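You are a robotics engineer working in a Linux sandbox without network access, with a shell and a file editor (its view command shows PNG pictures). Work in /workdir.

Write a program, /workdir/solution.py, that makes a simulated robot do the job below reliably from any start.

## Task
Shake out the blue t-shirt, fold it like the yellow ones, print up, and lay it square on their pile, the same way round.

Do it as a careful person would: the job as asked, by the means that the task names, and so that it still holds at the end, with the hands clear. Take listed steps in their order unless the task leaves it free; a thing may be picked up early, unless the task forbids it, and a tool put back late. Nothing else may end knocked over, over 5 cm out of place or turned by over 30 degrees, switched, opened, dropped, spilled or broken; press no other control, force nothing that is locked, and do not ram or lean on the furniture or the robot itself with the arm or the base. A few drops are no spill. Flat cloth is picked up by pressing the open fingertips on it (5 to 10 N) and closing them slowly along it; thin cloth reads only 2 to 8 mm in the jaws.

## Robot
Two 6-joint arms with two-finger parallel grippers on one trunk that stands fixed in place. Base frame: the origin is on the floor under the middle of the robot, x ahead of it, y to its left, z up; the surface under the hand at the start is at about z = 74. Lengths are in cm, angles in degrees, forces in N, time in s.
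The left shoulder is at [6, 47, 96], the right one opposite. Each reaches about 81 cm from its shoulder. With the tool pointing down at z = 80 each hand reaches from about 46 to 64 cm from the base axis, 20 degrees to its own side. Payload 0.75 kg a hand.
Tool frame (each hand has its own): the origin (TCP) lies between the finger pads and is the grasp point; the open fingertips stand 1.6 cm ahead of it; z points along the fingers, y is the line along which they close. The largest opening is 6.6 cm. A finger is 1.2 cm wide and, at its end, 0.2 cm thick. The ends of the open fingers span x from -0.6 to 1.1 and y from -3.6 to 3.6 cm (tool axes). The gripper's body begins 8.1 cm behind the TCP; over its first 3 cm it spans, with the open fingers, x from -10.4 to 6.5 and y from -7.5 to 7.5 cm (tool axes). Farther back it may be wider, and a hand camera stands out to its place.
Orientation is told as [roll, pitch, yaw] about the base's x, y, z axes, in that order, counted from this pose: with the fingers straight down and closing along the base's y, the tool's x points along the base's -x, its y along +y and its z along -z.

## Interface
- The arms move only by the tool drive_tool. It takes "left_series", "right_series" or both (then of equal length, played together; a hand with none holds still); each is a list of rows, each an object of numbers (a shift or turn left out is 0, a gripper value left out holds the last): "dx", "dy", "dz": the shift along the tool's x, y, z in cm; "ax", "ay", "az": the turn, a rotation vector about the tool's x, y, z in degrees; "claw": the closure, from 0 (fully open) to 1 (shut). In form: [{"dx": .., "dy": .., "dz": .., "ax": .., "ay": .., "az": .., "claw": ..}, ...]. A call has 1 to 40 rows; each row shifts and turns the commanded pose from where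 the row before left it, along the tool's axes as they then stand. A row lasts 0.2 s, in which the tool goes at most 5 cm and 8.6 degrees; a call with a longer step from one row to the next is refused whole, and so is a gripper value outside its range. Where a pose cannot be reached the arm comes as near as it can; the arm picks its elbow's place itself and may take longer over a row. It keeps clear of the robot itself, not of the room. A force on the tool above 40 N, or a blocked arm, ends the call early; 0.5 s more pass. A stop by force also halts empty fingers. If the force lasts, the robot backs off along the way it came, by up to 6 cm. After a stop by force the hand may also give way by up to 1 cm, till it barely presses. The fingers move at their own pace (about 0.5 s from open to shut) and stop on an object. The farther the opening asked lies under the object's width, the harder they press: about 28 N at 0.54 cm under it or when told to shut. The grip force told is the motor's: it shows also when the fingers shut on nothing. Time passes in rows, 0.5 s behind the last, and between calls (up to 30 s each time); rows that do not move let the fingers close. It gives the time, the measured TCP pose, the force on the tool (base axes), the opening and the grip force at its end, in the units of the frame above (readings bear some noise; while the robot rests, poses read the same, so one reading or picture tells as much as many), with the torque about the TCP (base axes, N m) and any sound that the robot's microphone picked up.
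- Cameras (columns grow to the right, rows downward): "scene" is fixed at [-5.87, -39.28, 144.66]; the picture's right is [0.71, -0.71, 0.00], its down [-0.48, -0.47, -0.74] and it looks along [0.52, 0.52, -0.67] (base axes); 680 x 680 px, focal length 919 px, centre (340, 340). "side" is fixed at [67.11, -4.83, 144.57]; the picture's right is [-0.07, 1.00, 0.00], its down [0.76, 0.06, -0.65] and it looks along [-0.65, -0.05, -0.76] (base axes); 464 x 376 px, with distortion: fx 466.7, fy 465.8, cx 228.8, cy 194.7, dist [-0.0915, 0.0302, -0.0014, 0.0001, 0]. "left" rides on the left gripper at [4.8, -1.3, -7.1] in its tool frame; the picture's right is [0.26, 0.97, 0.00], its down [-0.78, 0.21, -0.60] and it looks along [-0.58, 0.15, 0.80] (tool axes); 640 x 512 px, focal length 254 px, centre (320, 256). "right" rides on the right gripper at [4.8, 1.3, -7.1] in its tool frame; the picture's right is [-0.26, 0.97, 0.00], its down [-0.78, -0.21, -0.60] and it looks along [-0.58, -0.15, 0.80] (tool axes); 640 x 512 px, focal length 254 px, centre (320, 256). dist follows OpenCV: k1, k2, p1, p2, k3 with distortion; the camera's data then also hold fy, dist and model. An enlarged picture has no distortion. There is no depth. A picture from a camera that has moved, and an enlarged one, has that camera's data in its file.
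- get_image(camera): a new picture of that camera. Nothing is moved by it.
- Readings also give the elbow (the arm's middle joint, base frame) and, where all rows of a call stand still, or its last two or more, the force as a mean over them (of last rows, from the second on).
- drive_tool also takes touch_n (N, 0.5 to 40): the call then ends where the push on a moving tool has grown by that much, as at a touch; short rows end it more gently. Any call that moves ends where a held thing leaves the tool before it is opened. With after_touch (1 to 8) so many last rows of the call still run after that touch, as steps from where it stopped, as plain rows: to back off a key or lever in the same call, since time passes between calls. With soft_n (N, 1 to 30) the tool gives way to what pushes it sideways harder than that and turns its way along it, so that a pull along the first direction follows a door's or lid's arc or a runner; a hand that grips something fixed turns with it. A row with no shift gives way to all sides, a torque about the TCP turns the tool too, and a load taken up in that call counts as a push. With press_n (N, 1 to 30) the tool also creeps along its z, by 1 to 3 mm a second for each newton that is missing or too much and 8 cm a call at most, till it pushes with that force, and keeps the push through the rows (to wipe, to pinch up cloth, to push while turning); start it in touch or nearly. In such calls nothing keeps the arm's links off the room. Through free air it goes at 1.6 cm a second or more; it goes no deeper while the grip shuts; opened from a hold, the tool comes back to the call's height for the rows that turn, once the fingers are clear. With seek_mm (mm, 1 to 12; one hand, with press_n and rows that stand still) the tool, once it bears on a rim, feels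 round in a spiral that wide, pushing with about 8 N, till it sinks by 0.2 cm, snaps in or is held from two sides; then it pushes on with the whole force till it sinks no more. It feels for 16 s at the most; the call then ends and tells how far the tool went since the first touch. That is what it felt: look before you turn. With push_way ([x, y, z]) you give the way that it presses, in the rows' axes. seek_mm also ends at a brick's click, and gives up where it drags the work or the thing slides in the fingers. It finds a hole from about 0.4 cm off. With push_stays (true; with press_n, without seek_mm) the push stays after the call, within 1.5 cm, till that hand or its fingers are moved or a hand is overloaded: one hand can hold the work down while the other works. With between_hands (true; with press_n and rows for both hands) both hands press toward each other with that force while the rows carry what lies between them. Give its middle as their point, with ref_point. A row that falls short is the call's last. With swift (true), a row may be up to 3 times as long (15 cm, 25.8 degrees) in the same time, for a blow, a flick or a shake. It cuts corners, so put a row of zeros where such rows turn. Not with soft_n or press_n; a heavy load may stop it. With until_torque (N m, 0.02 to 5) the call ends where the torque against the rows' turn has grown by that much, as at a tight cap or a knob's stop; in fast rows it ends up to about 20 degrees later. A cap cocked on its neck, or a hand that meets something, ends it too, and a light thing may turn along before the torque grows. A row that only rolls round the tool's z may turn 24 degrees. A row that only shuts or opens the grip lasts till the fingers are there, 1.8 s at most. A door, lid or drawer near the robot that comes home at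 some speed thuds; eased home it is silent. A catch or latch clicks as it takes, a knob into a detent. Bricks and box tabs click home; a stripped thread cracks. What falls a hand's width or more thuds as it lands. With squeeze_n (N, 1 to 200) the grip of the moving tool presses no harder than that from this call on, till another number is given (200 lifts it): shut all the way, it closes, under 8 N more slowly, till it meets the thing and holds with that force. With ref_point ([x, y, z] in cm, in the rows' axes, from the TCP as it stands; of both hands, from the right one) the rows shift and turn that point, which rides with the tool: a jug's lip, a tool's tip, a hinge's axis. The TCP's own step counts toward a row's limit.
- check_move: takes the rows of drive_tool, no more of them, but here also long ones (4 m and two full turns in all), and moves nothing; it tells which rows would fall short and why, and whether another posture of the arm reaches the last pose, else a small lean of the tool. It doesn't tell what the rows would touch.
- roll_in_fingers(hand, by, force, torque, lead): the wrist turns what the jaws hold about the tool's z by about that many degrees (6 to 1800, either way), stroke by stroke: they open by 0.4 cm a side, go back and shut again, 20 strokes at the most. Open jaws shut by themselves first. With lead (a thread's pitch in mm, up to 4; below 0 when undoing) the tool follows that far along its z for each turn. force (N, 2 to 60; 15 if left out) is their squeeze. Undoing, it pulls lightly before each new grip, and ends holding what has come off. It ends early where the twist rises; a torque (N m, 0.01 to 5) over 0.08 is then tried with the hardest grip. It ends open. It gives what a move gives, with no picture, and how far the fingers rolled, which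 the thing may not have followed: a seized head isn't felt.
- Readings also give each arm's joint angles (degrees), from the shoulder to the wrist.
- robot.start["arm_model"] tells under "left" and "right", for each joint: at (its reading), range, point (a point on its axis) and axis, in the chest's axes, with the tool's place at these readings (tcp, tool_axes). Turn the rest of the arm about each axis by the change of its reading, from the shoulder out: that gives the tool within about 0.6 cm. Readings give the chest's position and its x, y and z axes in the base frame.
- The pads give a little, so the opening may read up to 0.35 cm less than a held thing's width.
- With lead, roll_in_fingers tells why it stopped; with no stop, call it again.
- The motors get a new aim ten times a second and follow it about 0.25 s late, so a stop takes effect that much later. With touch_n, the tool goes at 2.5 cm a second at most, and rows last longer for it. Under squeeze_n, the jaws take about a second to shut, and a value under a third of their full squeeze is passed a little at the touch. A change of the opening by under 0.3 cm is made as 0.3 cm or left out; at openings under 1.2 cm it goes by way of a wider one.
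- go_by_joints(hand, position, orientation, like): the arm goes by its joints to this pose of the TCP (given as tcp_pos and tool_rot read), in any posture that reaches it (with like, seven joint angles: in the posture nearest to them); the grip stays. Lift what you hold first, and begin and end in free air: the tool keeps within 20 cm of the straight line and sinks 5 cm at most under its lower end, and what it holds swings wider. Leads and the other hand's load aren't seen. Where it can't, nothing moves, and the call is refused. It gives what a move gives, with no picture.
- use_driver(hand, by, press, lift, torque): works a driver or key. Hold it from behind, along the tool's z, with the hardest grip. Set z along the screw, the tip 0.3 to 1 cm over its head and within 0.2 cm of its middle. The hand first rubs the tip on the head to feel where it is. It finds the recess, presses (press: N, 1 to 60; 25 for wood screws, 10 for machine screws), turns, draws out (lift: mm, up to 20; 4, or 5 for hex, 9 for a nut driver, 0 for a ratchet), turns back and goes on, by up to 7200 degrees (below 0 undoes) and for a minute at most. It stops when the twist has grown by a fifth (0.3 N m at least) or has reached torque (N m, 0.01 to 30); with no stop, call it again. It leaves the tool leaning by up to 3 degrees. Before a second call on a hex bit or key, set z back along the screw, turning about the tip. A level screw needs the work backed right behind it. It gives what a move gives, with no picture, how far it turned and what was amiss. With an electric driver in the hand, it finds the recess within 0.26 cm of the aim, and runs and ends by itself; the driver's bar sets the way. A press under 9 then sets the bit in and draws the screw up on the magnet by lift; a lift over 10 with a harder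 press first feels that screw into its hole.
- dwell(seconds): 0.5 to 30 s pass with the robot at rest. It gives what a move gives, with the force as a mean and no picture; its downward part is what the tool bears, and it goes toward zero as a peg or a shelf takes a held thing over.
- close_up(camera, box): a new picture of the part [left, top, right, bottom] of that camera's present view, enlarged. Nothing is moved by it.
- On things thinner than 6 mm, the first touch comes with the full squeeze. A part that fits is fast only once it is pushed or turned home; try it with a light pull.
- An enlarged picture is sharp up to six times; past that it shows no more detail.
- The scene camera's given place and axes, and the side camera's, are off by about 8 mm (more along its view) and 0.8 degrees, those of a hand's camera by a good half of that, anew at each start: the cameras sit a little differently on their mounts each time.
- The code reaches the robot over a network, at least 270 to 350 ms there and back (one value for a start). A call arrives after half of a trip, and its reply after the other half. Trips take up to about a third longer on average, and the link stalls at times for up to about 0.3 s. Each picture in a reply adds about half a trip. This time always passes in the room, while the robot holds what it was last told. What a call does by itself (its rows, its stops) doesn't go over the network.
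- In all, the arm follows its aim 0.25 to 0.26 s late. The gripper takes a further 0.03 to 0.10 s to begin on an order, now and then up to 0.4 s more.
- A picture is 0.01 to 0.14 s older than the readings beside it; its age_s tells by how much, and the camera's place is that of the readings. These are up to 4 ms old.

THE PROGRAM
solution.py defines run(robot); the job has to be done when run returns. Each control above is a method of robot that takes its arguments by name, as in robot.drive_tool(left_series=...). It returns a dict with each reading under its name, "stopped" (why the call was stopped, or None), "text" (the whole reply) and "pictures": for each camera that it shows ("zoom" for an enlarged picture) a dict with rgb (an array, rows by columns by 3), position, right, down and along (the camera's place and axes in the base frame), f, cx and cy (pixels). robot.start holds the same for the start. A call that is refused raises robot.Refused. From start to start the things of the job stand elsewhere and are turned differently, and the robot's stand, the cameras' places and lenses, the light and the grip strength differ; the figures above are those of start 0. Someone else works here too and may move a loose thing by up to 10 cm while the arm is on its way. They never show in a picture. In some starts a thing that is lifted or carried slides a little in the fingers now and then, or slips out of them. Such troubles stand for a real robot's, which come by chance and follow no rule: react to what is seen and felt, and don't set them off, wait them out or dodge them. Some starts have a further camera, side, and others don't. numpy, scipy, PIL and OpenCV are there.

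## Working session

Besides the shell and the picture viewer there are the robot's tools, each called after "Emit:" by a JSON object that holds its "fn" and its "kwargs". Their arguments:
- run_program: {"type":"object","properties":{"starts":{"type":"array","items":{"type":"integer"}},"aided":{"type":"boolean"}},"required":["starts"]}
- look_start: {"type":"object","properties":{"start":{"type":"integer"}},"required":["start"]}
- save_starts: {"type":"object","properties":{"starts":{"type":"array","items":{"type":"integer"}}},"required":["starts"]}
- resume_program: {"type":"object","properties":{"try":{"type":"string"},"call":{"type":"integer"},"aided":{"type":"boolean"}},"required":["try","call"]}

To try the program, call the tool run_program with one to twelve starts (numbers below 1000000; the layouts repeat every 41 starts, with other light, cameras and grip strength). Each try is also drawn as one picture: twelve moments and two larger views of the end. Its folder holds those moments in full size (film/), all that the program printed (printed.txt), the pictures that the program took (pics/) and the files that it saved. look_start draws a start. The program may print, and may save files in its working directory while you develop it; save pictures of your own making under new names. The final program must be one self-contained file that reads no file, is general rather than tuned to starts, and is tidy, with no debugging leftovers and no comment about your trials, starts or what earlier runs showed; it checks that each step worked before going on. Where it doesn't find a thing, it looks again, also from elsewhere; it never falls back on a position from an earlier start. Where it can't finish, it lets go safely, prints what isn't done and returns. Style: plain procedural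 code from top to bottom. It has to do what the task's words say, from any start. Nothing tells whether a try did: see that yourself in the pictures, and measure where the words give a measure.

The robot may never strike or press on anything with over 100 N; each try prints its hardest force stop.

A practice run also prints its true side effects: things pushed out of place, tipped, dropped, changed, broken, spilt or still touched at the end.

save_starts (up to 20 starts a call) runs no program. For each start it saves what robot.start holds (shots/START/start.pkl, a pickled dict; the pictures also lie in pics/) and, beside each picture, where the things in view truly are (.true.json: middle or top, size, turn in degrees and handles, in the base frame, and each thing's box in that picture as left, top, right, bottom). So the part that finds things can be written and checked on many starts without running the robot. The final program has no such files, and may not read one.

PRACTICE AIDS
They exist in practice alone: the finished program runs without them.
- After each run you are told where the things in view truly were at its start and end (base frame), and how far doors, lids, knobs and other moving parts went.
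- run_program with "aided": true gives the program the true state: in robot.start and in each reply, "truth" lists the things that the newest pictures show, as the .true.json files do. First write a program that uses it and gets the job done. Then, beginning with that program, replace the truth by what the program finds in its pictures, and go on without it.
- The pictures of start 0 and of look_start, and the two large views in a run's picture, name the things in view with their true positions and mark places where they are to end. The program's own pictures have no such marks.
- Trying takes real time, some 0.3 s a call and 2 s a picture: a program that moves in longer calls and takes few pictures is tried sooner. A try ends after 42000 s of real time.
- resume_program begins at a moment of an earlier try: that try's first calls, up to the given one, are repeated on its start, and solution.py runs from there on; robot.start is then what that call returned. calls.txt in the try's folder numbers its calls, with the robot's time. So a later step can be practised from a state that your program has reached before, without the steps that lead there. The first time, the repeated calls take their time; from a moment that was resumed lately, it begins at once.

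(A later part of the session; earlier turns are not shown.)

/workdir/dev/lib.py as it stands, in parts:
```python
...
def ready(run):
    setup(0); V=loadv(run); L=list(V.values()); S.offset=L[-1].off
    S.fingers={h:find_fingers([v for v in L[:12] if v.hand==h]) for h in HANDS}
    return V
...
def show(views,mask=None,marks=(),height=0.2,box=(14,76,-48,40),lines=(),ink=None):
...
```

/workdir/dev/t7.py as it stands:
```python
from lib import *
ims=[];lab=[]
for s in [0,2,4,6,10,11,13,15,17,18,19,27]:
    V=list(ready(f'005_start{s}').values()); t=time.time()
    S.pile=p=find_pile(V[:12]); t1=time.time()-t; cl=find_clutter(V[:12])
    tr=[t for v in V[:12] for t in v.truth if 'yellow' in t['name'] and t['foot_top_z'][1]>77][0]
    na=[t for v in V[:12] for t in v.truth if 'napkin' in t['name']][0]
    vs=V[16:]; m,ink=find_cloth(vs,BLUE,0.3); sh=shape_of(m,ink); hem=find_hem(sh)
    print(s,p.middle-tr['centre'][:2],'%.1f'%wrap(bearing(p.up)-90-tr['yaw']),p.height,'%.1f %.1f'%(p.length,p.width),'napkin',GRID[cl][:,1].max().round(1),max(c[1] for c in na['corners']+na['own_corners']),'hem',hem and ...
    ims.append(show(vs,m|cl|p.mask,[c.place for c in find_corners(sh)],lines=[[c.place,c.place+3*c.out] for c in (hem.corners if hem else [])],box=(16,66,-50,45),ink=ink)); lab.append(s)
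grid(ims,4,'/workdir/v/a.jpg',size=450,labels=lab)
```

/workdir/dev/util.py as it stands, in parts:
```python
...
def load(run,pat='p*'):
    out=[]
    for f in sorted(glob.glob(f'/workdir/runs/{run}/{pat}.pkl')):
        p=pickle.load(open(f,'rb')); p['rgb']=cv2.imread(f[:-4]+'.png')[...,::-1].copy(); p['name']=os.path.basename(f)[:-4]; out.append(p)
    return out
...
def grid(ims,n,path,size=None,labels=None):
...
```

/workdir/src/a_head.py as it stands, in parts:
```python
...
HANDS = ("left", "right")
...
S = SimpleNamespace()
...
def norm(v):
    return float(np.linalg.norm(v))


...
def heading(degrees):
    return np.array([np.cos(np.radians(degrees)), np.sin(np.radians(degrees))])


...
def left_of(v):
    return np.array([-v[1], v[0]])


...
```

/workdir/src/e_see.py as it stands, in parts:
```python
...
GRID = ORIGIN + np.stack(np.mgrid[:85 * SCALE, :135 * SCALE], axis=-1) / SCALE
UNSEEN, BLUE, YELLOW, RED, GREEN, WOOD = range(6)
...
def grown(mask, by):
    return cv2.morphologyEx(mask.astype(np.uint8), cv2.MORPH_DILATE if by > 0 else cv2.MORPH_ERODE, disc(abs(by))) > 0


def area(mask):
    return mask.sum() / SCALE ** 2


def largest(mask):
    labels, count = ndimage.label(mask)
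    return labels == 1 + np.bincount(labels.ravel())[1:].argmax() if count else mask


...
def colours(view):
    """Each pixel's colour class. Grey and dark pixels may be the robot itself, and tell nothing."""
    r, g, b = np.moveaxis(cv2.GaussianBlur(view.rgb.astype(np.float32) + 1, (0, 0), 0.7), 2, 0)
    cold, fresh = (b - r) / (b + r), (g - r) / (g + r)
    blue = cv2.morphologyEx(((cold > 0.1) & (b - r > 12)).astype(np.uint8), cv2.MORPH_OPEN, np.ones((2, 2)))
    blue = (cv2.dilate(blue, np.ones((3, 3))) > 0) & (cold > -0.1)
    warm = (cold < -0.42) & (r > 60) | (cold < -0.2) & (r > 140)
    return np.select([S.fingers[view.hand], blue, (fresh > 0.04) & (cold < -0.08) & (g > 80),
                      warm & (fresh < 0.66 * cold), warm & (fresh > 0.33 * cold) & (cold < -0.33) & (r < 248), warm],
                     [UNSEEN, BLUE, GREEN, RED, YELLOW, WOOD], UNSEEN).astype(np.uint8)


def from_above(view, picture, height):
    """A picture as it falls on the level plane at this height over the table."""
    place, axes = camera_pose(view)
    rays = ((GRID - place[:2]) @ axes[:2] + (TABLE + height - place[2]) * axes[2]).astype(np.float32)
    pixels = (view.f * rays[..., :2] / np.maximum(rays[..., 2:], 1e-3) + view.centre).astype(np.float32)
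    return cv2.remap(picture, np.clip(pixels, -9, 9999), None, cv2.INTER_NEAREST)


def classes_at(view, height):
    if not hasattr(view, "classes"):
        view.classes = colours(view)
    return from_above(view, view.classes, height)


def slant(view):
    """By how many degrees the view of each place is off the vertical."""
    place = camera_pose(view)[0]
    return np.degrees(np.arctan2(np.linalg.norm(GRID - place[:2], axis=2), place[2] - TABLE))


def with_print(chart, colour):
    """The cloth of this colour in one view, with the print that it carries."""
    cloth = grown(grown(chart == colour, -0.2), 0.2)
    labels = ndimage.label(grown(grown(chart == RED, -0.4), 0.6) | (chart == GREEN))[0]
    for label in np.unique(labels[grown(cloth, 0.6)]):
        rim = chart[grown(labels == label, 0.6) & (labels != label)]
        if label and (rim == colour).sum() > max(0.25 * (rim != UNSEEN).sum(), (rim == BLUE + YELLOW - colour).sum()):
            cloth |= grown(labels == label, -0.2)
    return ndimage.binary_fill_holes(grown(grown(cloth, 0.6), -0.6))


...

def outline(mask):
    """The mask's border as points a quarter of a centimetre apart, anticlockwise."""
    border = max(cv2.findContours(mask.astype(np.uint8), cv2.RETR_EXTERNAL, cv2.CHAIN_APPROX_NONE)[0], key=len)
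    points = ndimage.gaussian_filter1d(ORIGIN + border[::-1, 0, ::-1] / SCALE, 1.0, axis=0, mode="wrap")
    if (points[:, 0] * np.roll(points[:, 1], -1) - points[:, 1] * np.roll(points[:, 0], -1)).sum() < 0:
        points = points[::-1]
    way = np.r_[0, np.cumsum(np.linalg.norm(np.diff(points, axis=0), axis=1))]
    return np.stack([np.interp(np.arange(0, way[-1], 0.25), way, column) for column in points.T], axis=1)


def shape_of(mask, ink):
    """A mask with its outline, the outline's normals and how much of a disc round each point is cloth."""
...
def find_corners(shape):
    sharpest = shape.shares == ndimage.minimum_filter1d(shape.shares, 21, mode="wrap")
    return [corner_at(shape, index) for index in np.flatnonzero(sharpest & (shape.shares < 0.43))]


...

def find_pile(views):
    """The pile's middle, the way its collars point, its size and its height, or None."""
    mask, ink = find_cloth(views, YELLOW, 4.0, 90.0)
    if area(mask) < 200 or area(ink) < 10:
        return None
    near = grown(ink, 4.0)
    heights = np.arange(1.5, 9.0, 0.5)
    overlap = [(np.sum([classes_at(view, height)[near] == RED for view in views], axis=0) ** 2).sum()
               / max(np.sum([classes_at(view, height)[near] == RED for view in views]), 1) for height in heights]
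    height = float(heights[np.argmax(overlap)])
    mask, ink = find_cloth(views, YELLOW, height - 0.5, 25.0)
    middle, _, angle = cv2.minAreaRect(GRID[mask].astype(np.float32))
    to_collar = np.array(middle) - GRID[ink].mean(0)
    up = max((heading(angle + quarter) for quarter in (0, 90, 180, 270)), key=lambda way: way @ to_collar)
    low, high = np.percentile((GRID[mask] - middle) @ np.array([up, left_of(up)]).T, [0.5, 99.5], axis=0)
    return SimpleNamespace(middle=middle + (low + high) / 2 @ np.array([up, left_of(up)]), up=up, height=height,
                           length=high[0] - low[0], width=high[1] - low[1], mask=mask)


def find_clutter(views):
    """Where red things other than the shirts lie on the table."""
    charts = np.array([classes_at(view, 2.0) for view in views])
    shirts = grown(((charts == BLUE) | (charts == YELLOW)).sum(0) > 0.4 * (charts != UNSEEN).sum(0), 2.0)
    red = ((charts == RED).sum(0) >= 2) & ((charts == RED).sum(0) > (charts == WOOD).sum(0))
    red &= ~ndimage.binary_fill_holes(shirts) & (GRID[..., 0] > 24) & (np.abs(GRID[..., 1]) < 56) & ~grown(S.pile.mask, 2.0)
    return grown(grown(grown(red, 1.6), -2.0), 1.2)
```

View /workdir/v/a.jpg

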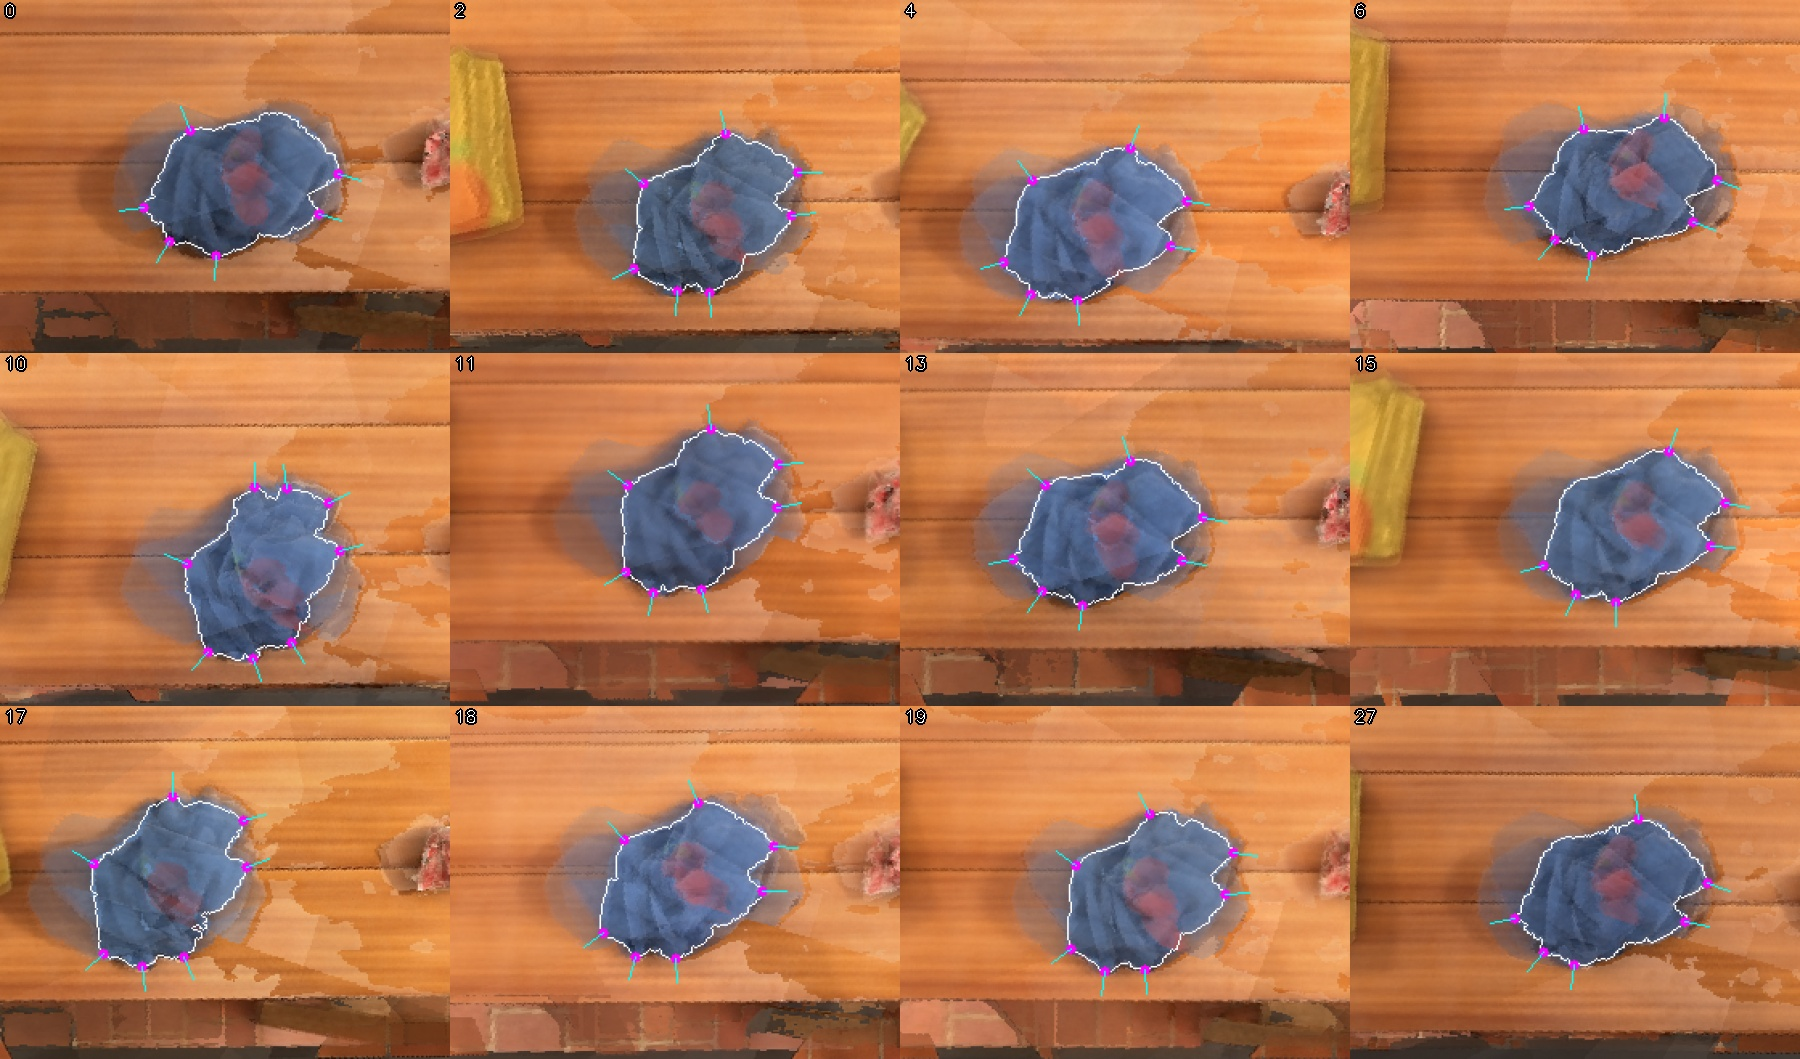

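```bash
cd /workdir/dev; cat > t8.py <<'E'
from lib import *
pal=np.array([[0,0,0],[40,80,255],[255,255,0],[255,0,0],[0,255,0],[150,110,70]],np.uint8)
ims=[]
for s in [0,6,11,17,27]:
    V=list(ready(f'005_start{s}').values())
    for v in [V[0],V[2],V[8],V[10],V[11]]:
        a=from_above(v,v.rgb,4.0); b=pal[classes_at(v,4.0)]
        ims+=[x[80:290,390:620][::-1,::-1] for x in (a,b)]
grid(ims,10,'/workdir/v/b.jpg',size=170)
E
python3 t8.py
```

```text
(no output)
```

View /workdir/v/b.jpg

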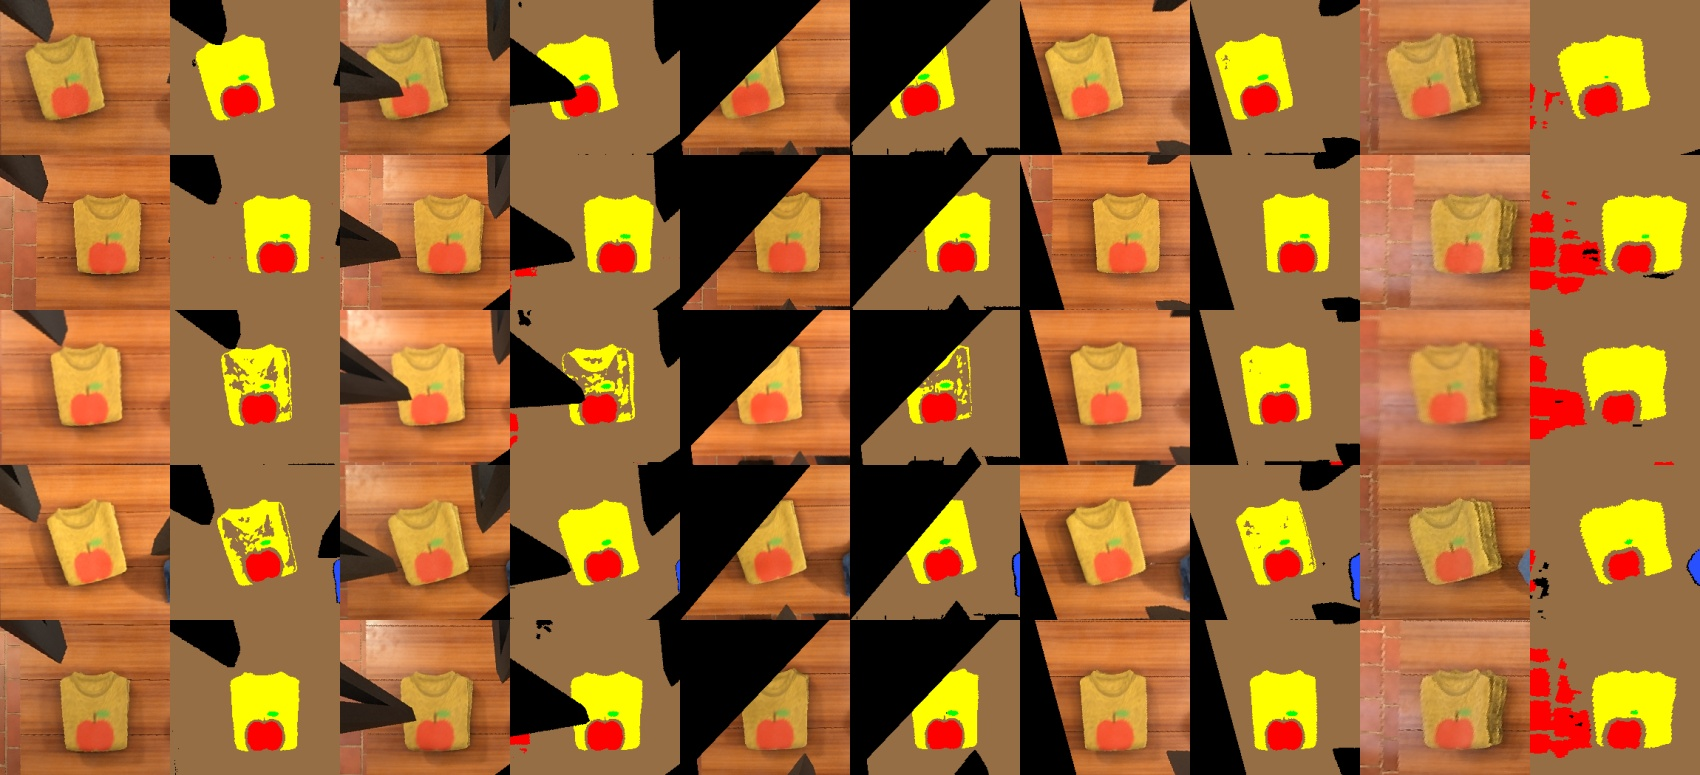

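```bash
cd /workdir; python3 - <<'E'
s=open('src/e_see.py').read()
a=s.index("    return np.select([S.fingers"); b=s.index("def from_above")
s=s[:a]+'''    hue = fresh - 0.48 * cold
    hue -= np.median(hue[warm & (np.abs(hue) < 0.05)]) if (warm & (np.abs(hue) < 0.05)).any() else 0.0
    return np.select([S.fingers[view.hand], blue, (fresh > 0.04) & (cold < -0.08) & (g > 80),
                      warm & (hue < -0.085), warm & (hue > 0.06) & (cold < -0.3) & (r < 250), warm],
                     [UNSEEN, BLUE, GREEN, RED, YELLOW, WOOD], UNSEEN).astype(np.uint8)


'''+s[b:]
a=s.index("def with_print("); b=s.index("def outline(")
s=s[:a]+'''def hull_of(mask):
    corners = cv2.convexHull(cv2.findNonZero(mask.astype(np.uint8)))
    return cv2.fillConvexPoly(np.zeros(mask.shape, np.uint8), corners, 1) > 0


def blue_with_print(chart):
    """The blue cloth in one view, with the print that it carries."""
    cloth = grown(grown(chart == BLUE, -0.2), 0.2)
    labels = ndimage.label(grown(grown(chart == RED, -0.4), 0.6) | (chart == GREEN))[0]
    for label in np.unique(labels[grown(cloth, 0.6)]):
        rim = chart[grown(labels == label, 0.8) & (labels != label)]
        if label and (rim == BLUE).sum() > max(0.25 * (rim != UNSEEN).sum(), (rim == YELLOW).sum()):
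            cloth |= grown(labels == label, -0.2)
    return ndimage.binary_fill_holes(grown(grown(cloth, 0.6), -0.6))


def steepest(views, seen, leeway):
    """For each view, the places that it shows about as steeply as the best view does."""
    slants = np.where(seen, [slant(view) for view in views], 999.0)
    return slants < np.minimum(slants.min(0) + leeway, 70.0)


def find_shirt(views, height):
    """The blue shirt as the steepest views agree on it, or None."""
    charts = np.array([classes_at(view, height) for view in views])
    cloths = np.array([blue_with_print(chart) for chart in charts])
    counts = steepest(views, cloths | (charts != UNSEEN), 9.0)
    cloth = (counts & cloths).any(0) & ~(counts & ~cloths).any(0)
    cloth = ndimage.binary_fill_holes(largest(grown(grown(cloth, -0.4), 0.4)))
    ink = grown(grown(cloth & (counts & (charts == RED)).any(0), -0.4), 0.4)
    return shape_of(cloth, ink) if area(cloth) > 80 else None


'''+s[b:]
a=s.index("def find_pile("); b=s.index("def find_clutter(")
s=s[:a]+'''def yellow_at(views, height):
    """The yellow shirts' outline at this height and the print within it."""
    charts = np.array([classes_at(view, height) for view in views])
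    counts = steepest(views, charts != UNSEEN, 18.0)
    yellow = largest(grown(grown((counts & (charts == YELLOW)).sum(0) > 0.6 * counts.sum(0), -0.4), 0.4))
    if area(yellow) < 150:
        return yellow, yellow & False
    return hull_of(yellow), hull_of(yellow) & ((counts & (charts == RED)).sum(0) > 0.5 * counts.sum(0))


def find_pile(views):
    """The pile's middle, the way its collars point, its size and its height, or None."""
    mask, ink = yellow_at(views, 4.0)
    if area(ink) < 10:
        return None
    heights, spread = np.arange(1.5, 9.0, 0.5), []
    for height in heights:
        charts = np.array([classes_at(view, height)[grown(ink, 3.0) & grown(mask, -2.0)] for view in views])
        spread.append(((charts == RED).sum(0) * (charts == YELLOW).sum(0)).sum())
    height = float(heights[np.argmin(spread)])
    mask, ink = yellow_at(views, height - 0.5)
    if area(ink) < 10:
        return None
    middle, _, angle = cv2.minAreaRect(GRID[mask].astype(np.float32))
    to_collar = np.array(middle) - GRID[ink].mean(0)
    up = max((heading(angle + quarter) for quarter in (0, 90, 180, 270)), key=lambda way: way @ to_collar)
    axes = np.array([up, left_of(up)])
    low, high = np.percentile((GRID[mask] - middle) @ axes.T, [0.5, 99.5], axis=0)
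    return SimpleNamespace(middle=middle + (low + high) / 2 @ axes, up=up, height=height,
                           length=high[0] - low[0], width=high[1] - low[1], mask=mask)


'''+s[b:]
open('src/e_see.py','w').write(s)
E
cd dev; sed -i 's/m,ink=find_cloth(vs,BLUE,0.3); sh=shape_of(m,ink);/sh=find_shirt(vs,0.3) or find_shirt(V[12:16],0.3); m,ink=sh.mask,sh.ink;/' t7.py; python3 t7.py
```

```text
0 [ 0.1 -0.2] 0.0 4.0 21.6 18.7 napkin -31.8 -31.9 hem None 3.6 4.0
2 [0.41 0.04] -0.5 4.0 21.8 17.9 napkin -36.6 -36.9 hem 32.1 3.6 3.9
4 [-0.3   0.09] -0.6 3.5 22.0 18.4 napkin -31.6 -31.9 hem 32.4 3.5 3.8
6 [-0.6 -0.2] -1.0 4.5 21.2 17.8 napkin -41.2 -41.9 hem None 3.6 3.9
10 [0.21 0.13] 0.5 4.0 21.6 18.1 napkin -36.6 -36.9 hem 32.5 3.6 3.9
11 [ 0.86 -0.15] -1.2 4.0 21.1 18.0 napkin -31.2 -31.9 hem 31.0 3.6 4.0
13 [-0.4 -0.2] -4.0 4.0 21.6 18.0 napkin -31.4 -31.9 hem None 3.7 4.0
15 [0.02 0.19] 0.6 4.0 21.6 18.0 napkin 53.8 -41.9 hem None 3.6 3.9
17 [-0.31  0.57] 0.3 4.0 21.6 18.4 napkin -31.0 -31.9 hem 32.0 3.6 3.9Traceback (most recent call last):
  File "/workdir/dev/t7.py", line 5, in <module>
    S.pile=p=find_pile(V[:12]); t1=time.time()-t; cl=find_clutter(V[:12])
                                                     ~~~~~~~~~~~~^^^^^^^^
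  File "/workdir/src/e_see.py", line 209, in find_clutter
    red &= ~ndimage.binary_fill_holes(shirts) & (GRID[..., 0] > 24) & (np.abs(GRID[..., 1]) < 56) & ~grown(S.pile.mask, 2.0)
                                                                                                           ^^^^^^^^^^^
AttributeError: 'NoneType' object has no attribute 'mask'
```

View /workdir/v/a.jpg

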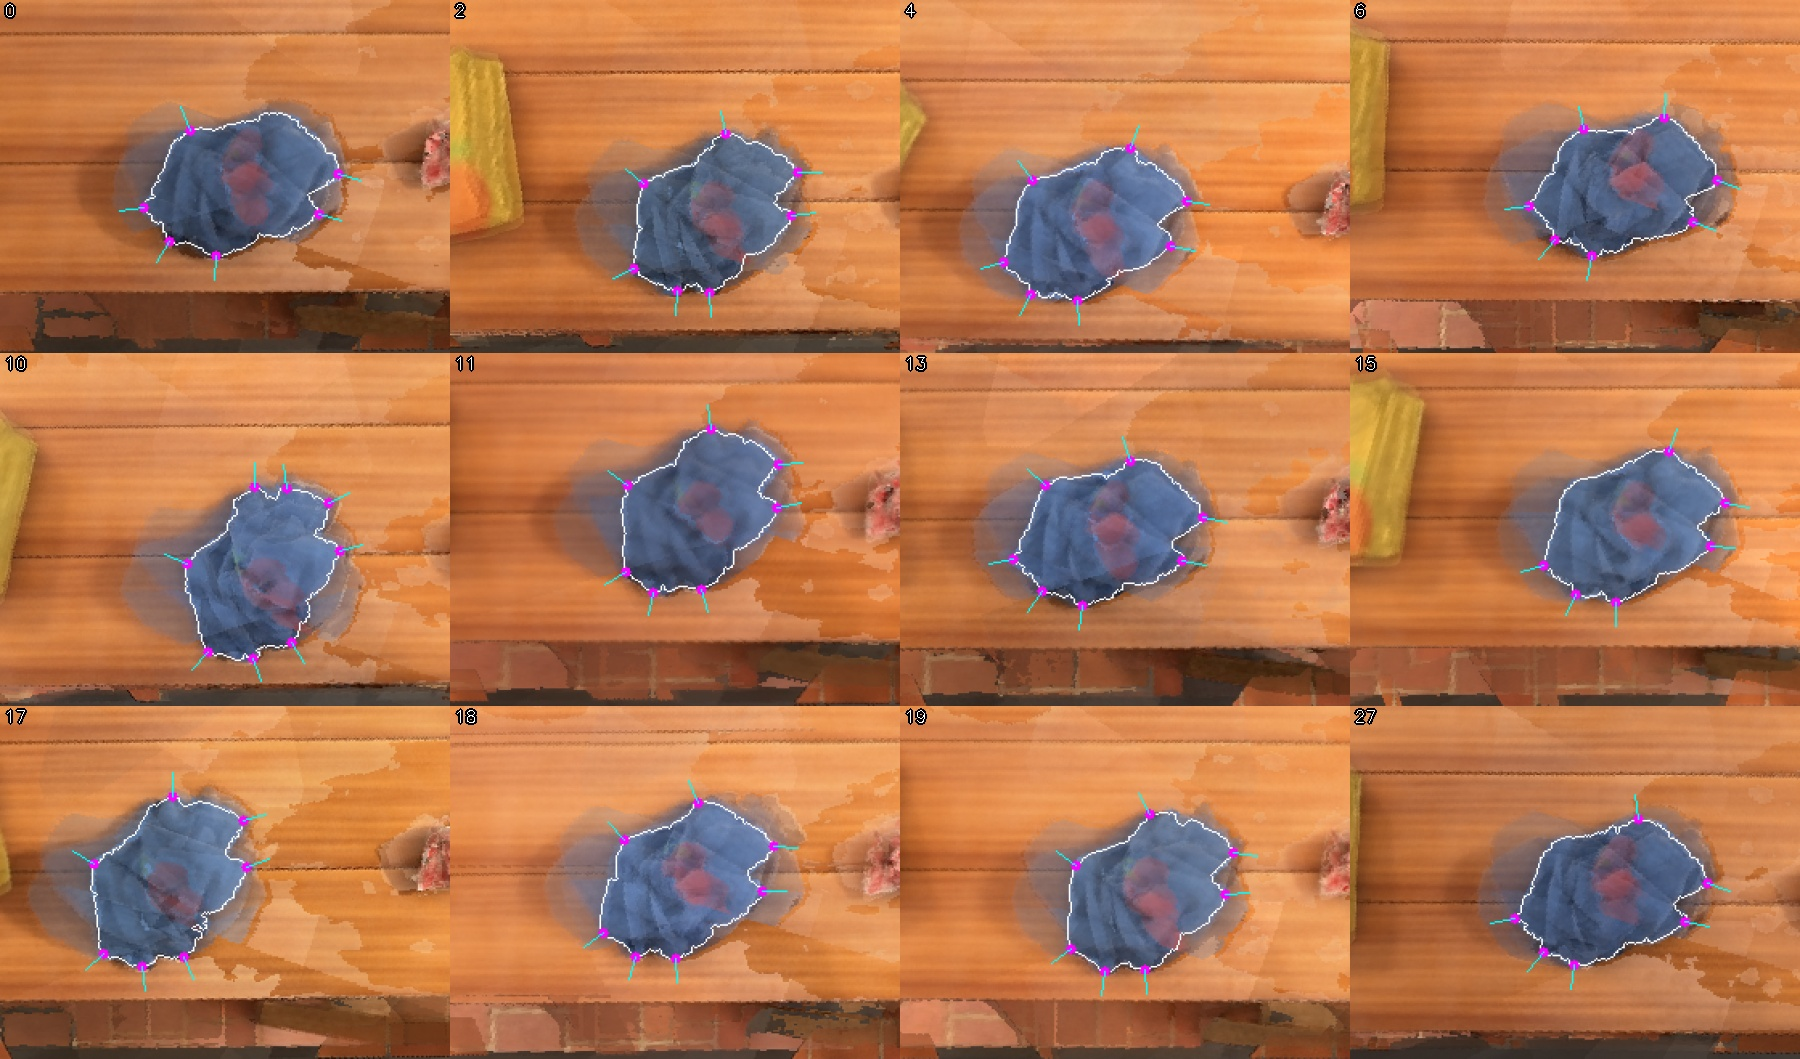

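```bash
cd /workdir/dev; cat > t8.py <<'E'
from lib import *
pal=np.array([[0,0,0],[40,80,255],[255,255,0],[255,0,0],[0,255,0],[150,110,70]],np.uint8)
V=list(ready(f'005_start18').values())
m,ink=yellow_at(V[:12],4.0); print(area(m),area(ink))
ims=[]
for v in V[0:12:2]:
    a=from_above(v,v.rgb,4.0); b=pal[classes_at(v,4.0)]
    ims+=[x[80:290,420:650][::-1,::-1] for x in (a,b)]
V=list(ready(f'005_start13').values()); sh=find_shirt(V[16:],.3); print([(c.place.round(1),round(c.share,2)) for c in find_corners(sh)])
ims+=[show(V[16:],sh.mask,box=(18,60,-30,16))]
grid(ims,7,'/workdir/v/b.jpg',size=170)
E
python3 t8.py
```

```text
14.56 0.0
[(array([ 26.7, -21.4]), np.float32(0.34)), (array([ 33. , -22.1]), np.float32(0.4)), (array([ 55.3, -20.8]), np.float32(0.38)), (array([54.9, 11.6]), np.float32(0.36)), (array([35.7, 14.4]), np.float32(0.31)), (array([28.6, 11. ]), np.float32(0.32))]
```

View /workdir/v/b.jpg

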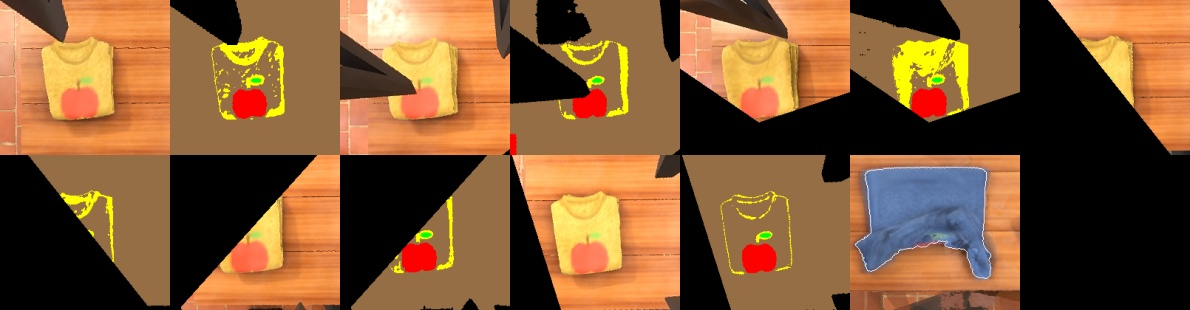

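```bash
cd /workdir/dev; cat > t8.py <<'E'
from lib import *
V=list(ready(f'005_start18').values())
d=np.linalg.norm(GRID-[49,38.2],axis=2)
for v in V[0:12:2]:
    a=from_above(v,v.rgb,4.0).astype(float); ok=classes_at(v,4.0)>0
    y=a[(d<5)&ok]; w=a[(d>20)&ok&(GRID[...,0]>25)&(GRID[...,1]<50)&(a[...,0]>248)]
    if len(y): print('yellow',np.percentile(y,[10,50,90],axis=0).round().tolist(),' wood b at g:',[(g,np.percentile(w[abs(w[:,1]-g)<4,2],1).round()) for g in (160,175,190,205,220) if (abs(w[:,1]-g)<4).sum()>20])
n=0
for s in range(40):
    st=pickle.load(open(f'/workdir/shots/{s}/start.pkl','rb'))
    print('%.2f'%max((st['pictures'][h]['rgb'][...,0]>249).mean() for h in HANDS),end=' ')
E
python3 t8.py | sed 's/np.float64//g'
```

```text
yellow [[226.0, 177.0, 75.0], [250.0, 204.0, 91.0], [255.0, 215.0, 102.0]]  wood b at g: [(160, (79.0)), (175, (95.0)), (190, (128.0)), (205, (142.0))]
yellow [[239.0, 189.0, 86.0], [254.0, 215.0, 102.0], [255.0, 227.0, 114.0]]  wood b at g: [(160, (75.0)), (175, (91.0)), (190, (110.0)), (205, (137.0)), (220, (161.0))]
yellow [[216.0, 167.0, 74.0], [244.0, 192.0, 82.0], [252.0, 203.0, 92.0]]  wood b at g: [(160, (79.0)), (175, (96.0)), (190, (117.0)), (205, (144.0))]
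yellow [[234.0, 180.0, 73.0], [254.0, 210.0, 92.0], [255.0, 224.0, 106.0]]  wood b at g: [(160, (78.0)), (175, (94.0)), (190, (115.0)), (205, (141.0)), (220, (165.0))]
yellow [[210.0, 207.0, 86.0], [255.0, 221.0, 98.0], [255.0, 230.0, 110.0]]  wood b at g: [(160, (76.0)), (175, (93.0)), (190, (116.0)), (205, (140.0)), (220, (160.0))]
yellow [[248.0, 197.0, 83.0], [255.0, 225.0, 102.0], [255.0, 237.0, 114.0]]  wood b at g: [(160, (73.0)), (175, (87.0)), (190, (104.0)), (205, (139.0)), (220, (154.0))]
0.01 0.01 0.02 0.17 0.25 0.02 0.01 0.20 0.27 0.25 0.18 0.05 0.03 0.10 0.05 0.09 0.01 0.01 0.17 0.14 0.43 0.01 0.01 0.03 0.19 0.06 0.05 0.01 0.01 0.24 0.22 0.12 0.00 0.10 0.00 0.03 0.10 0.03 0.18 0.14 
```

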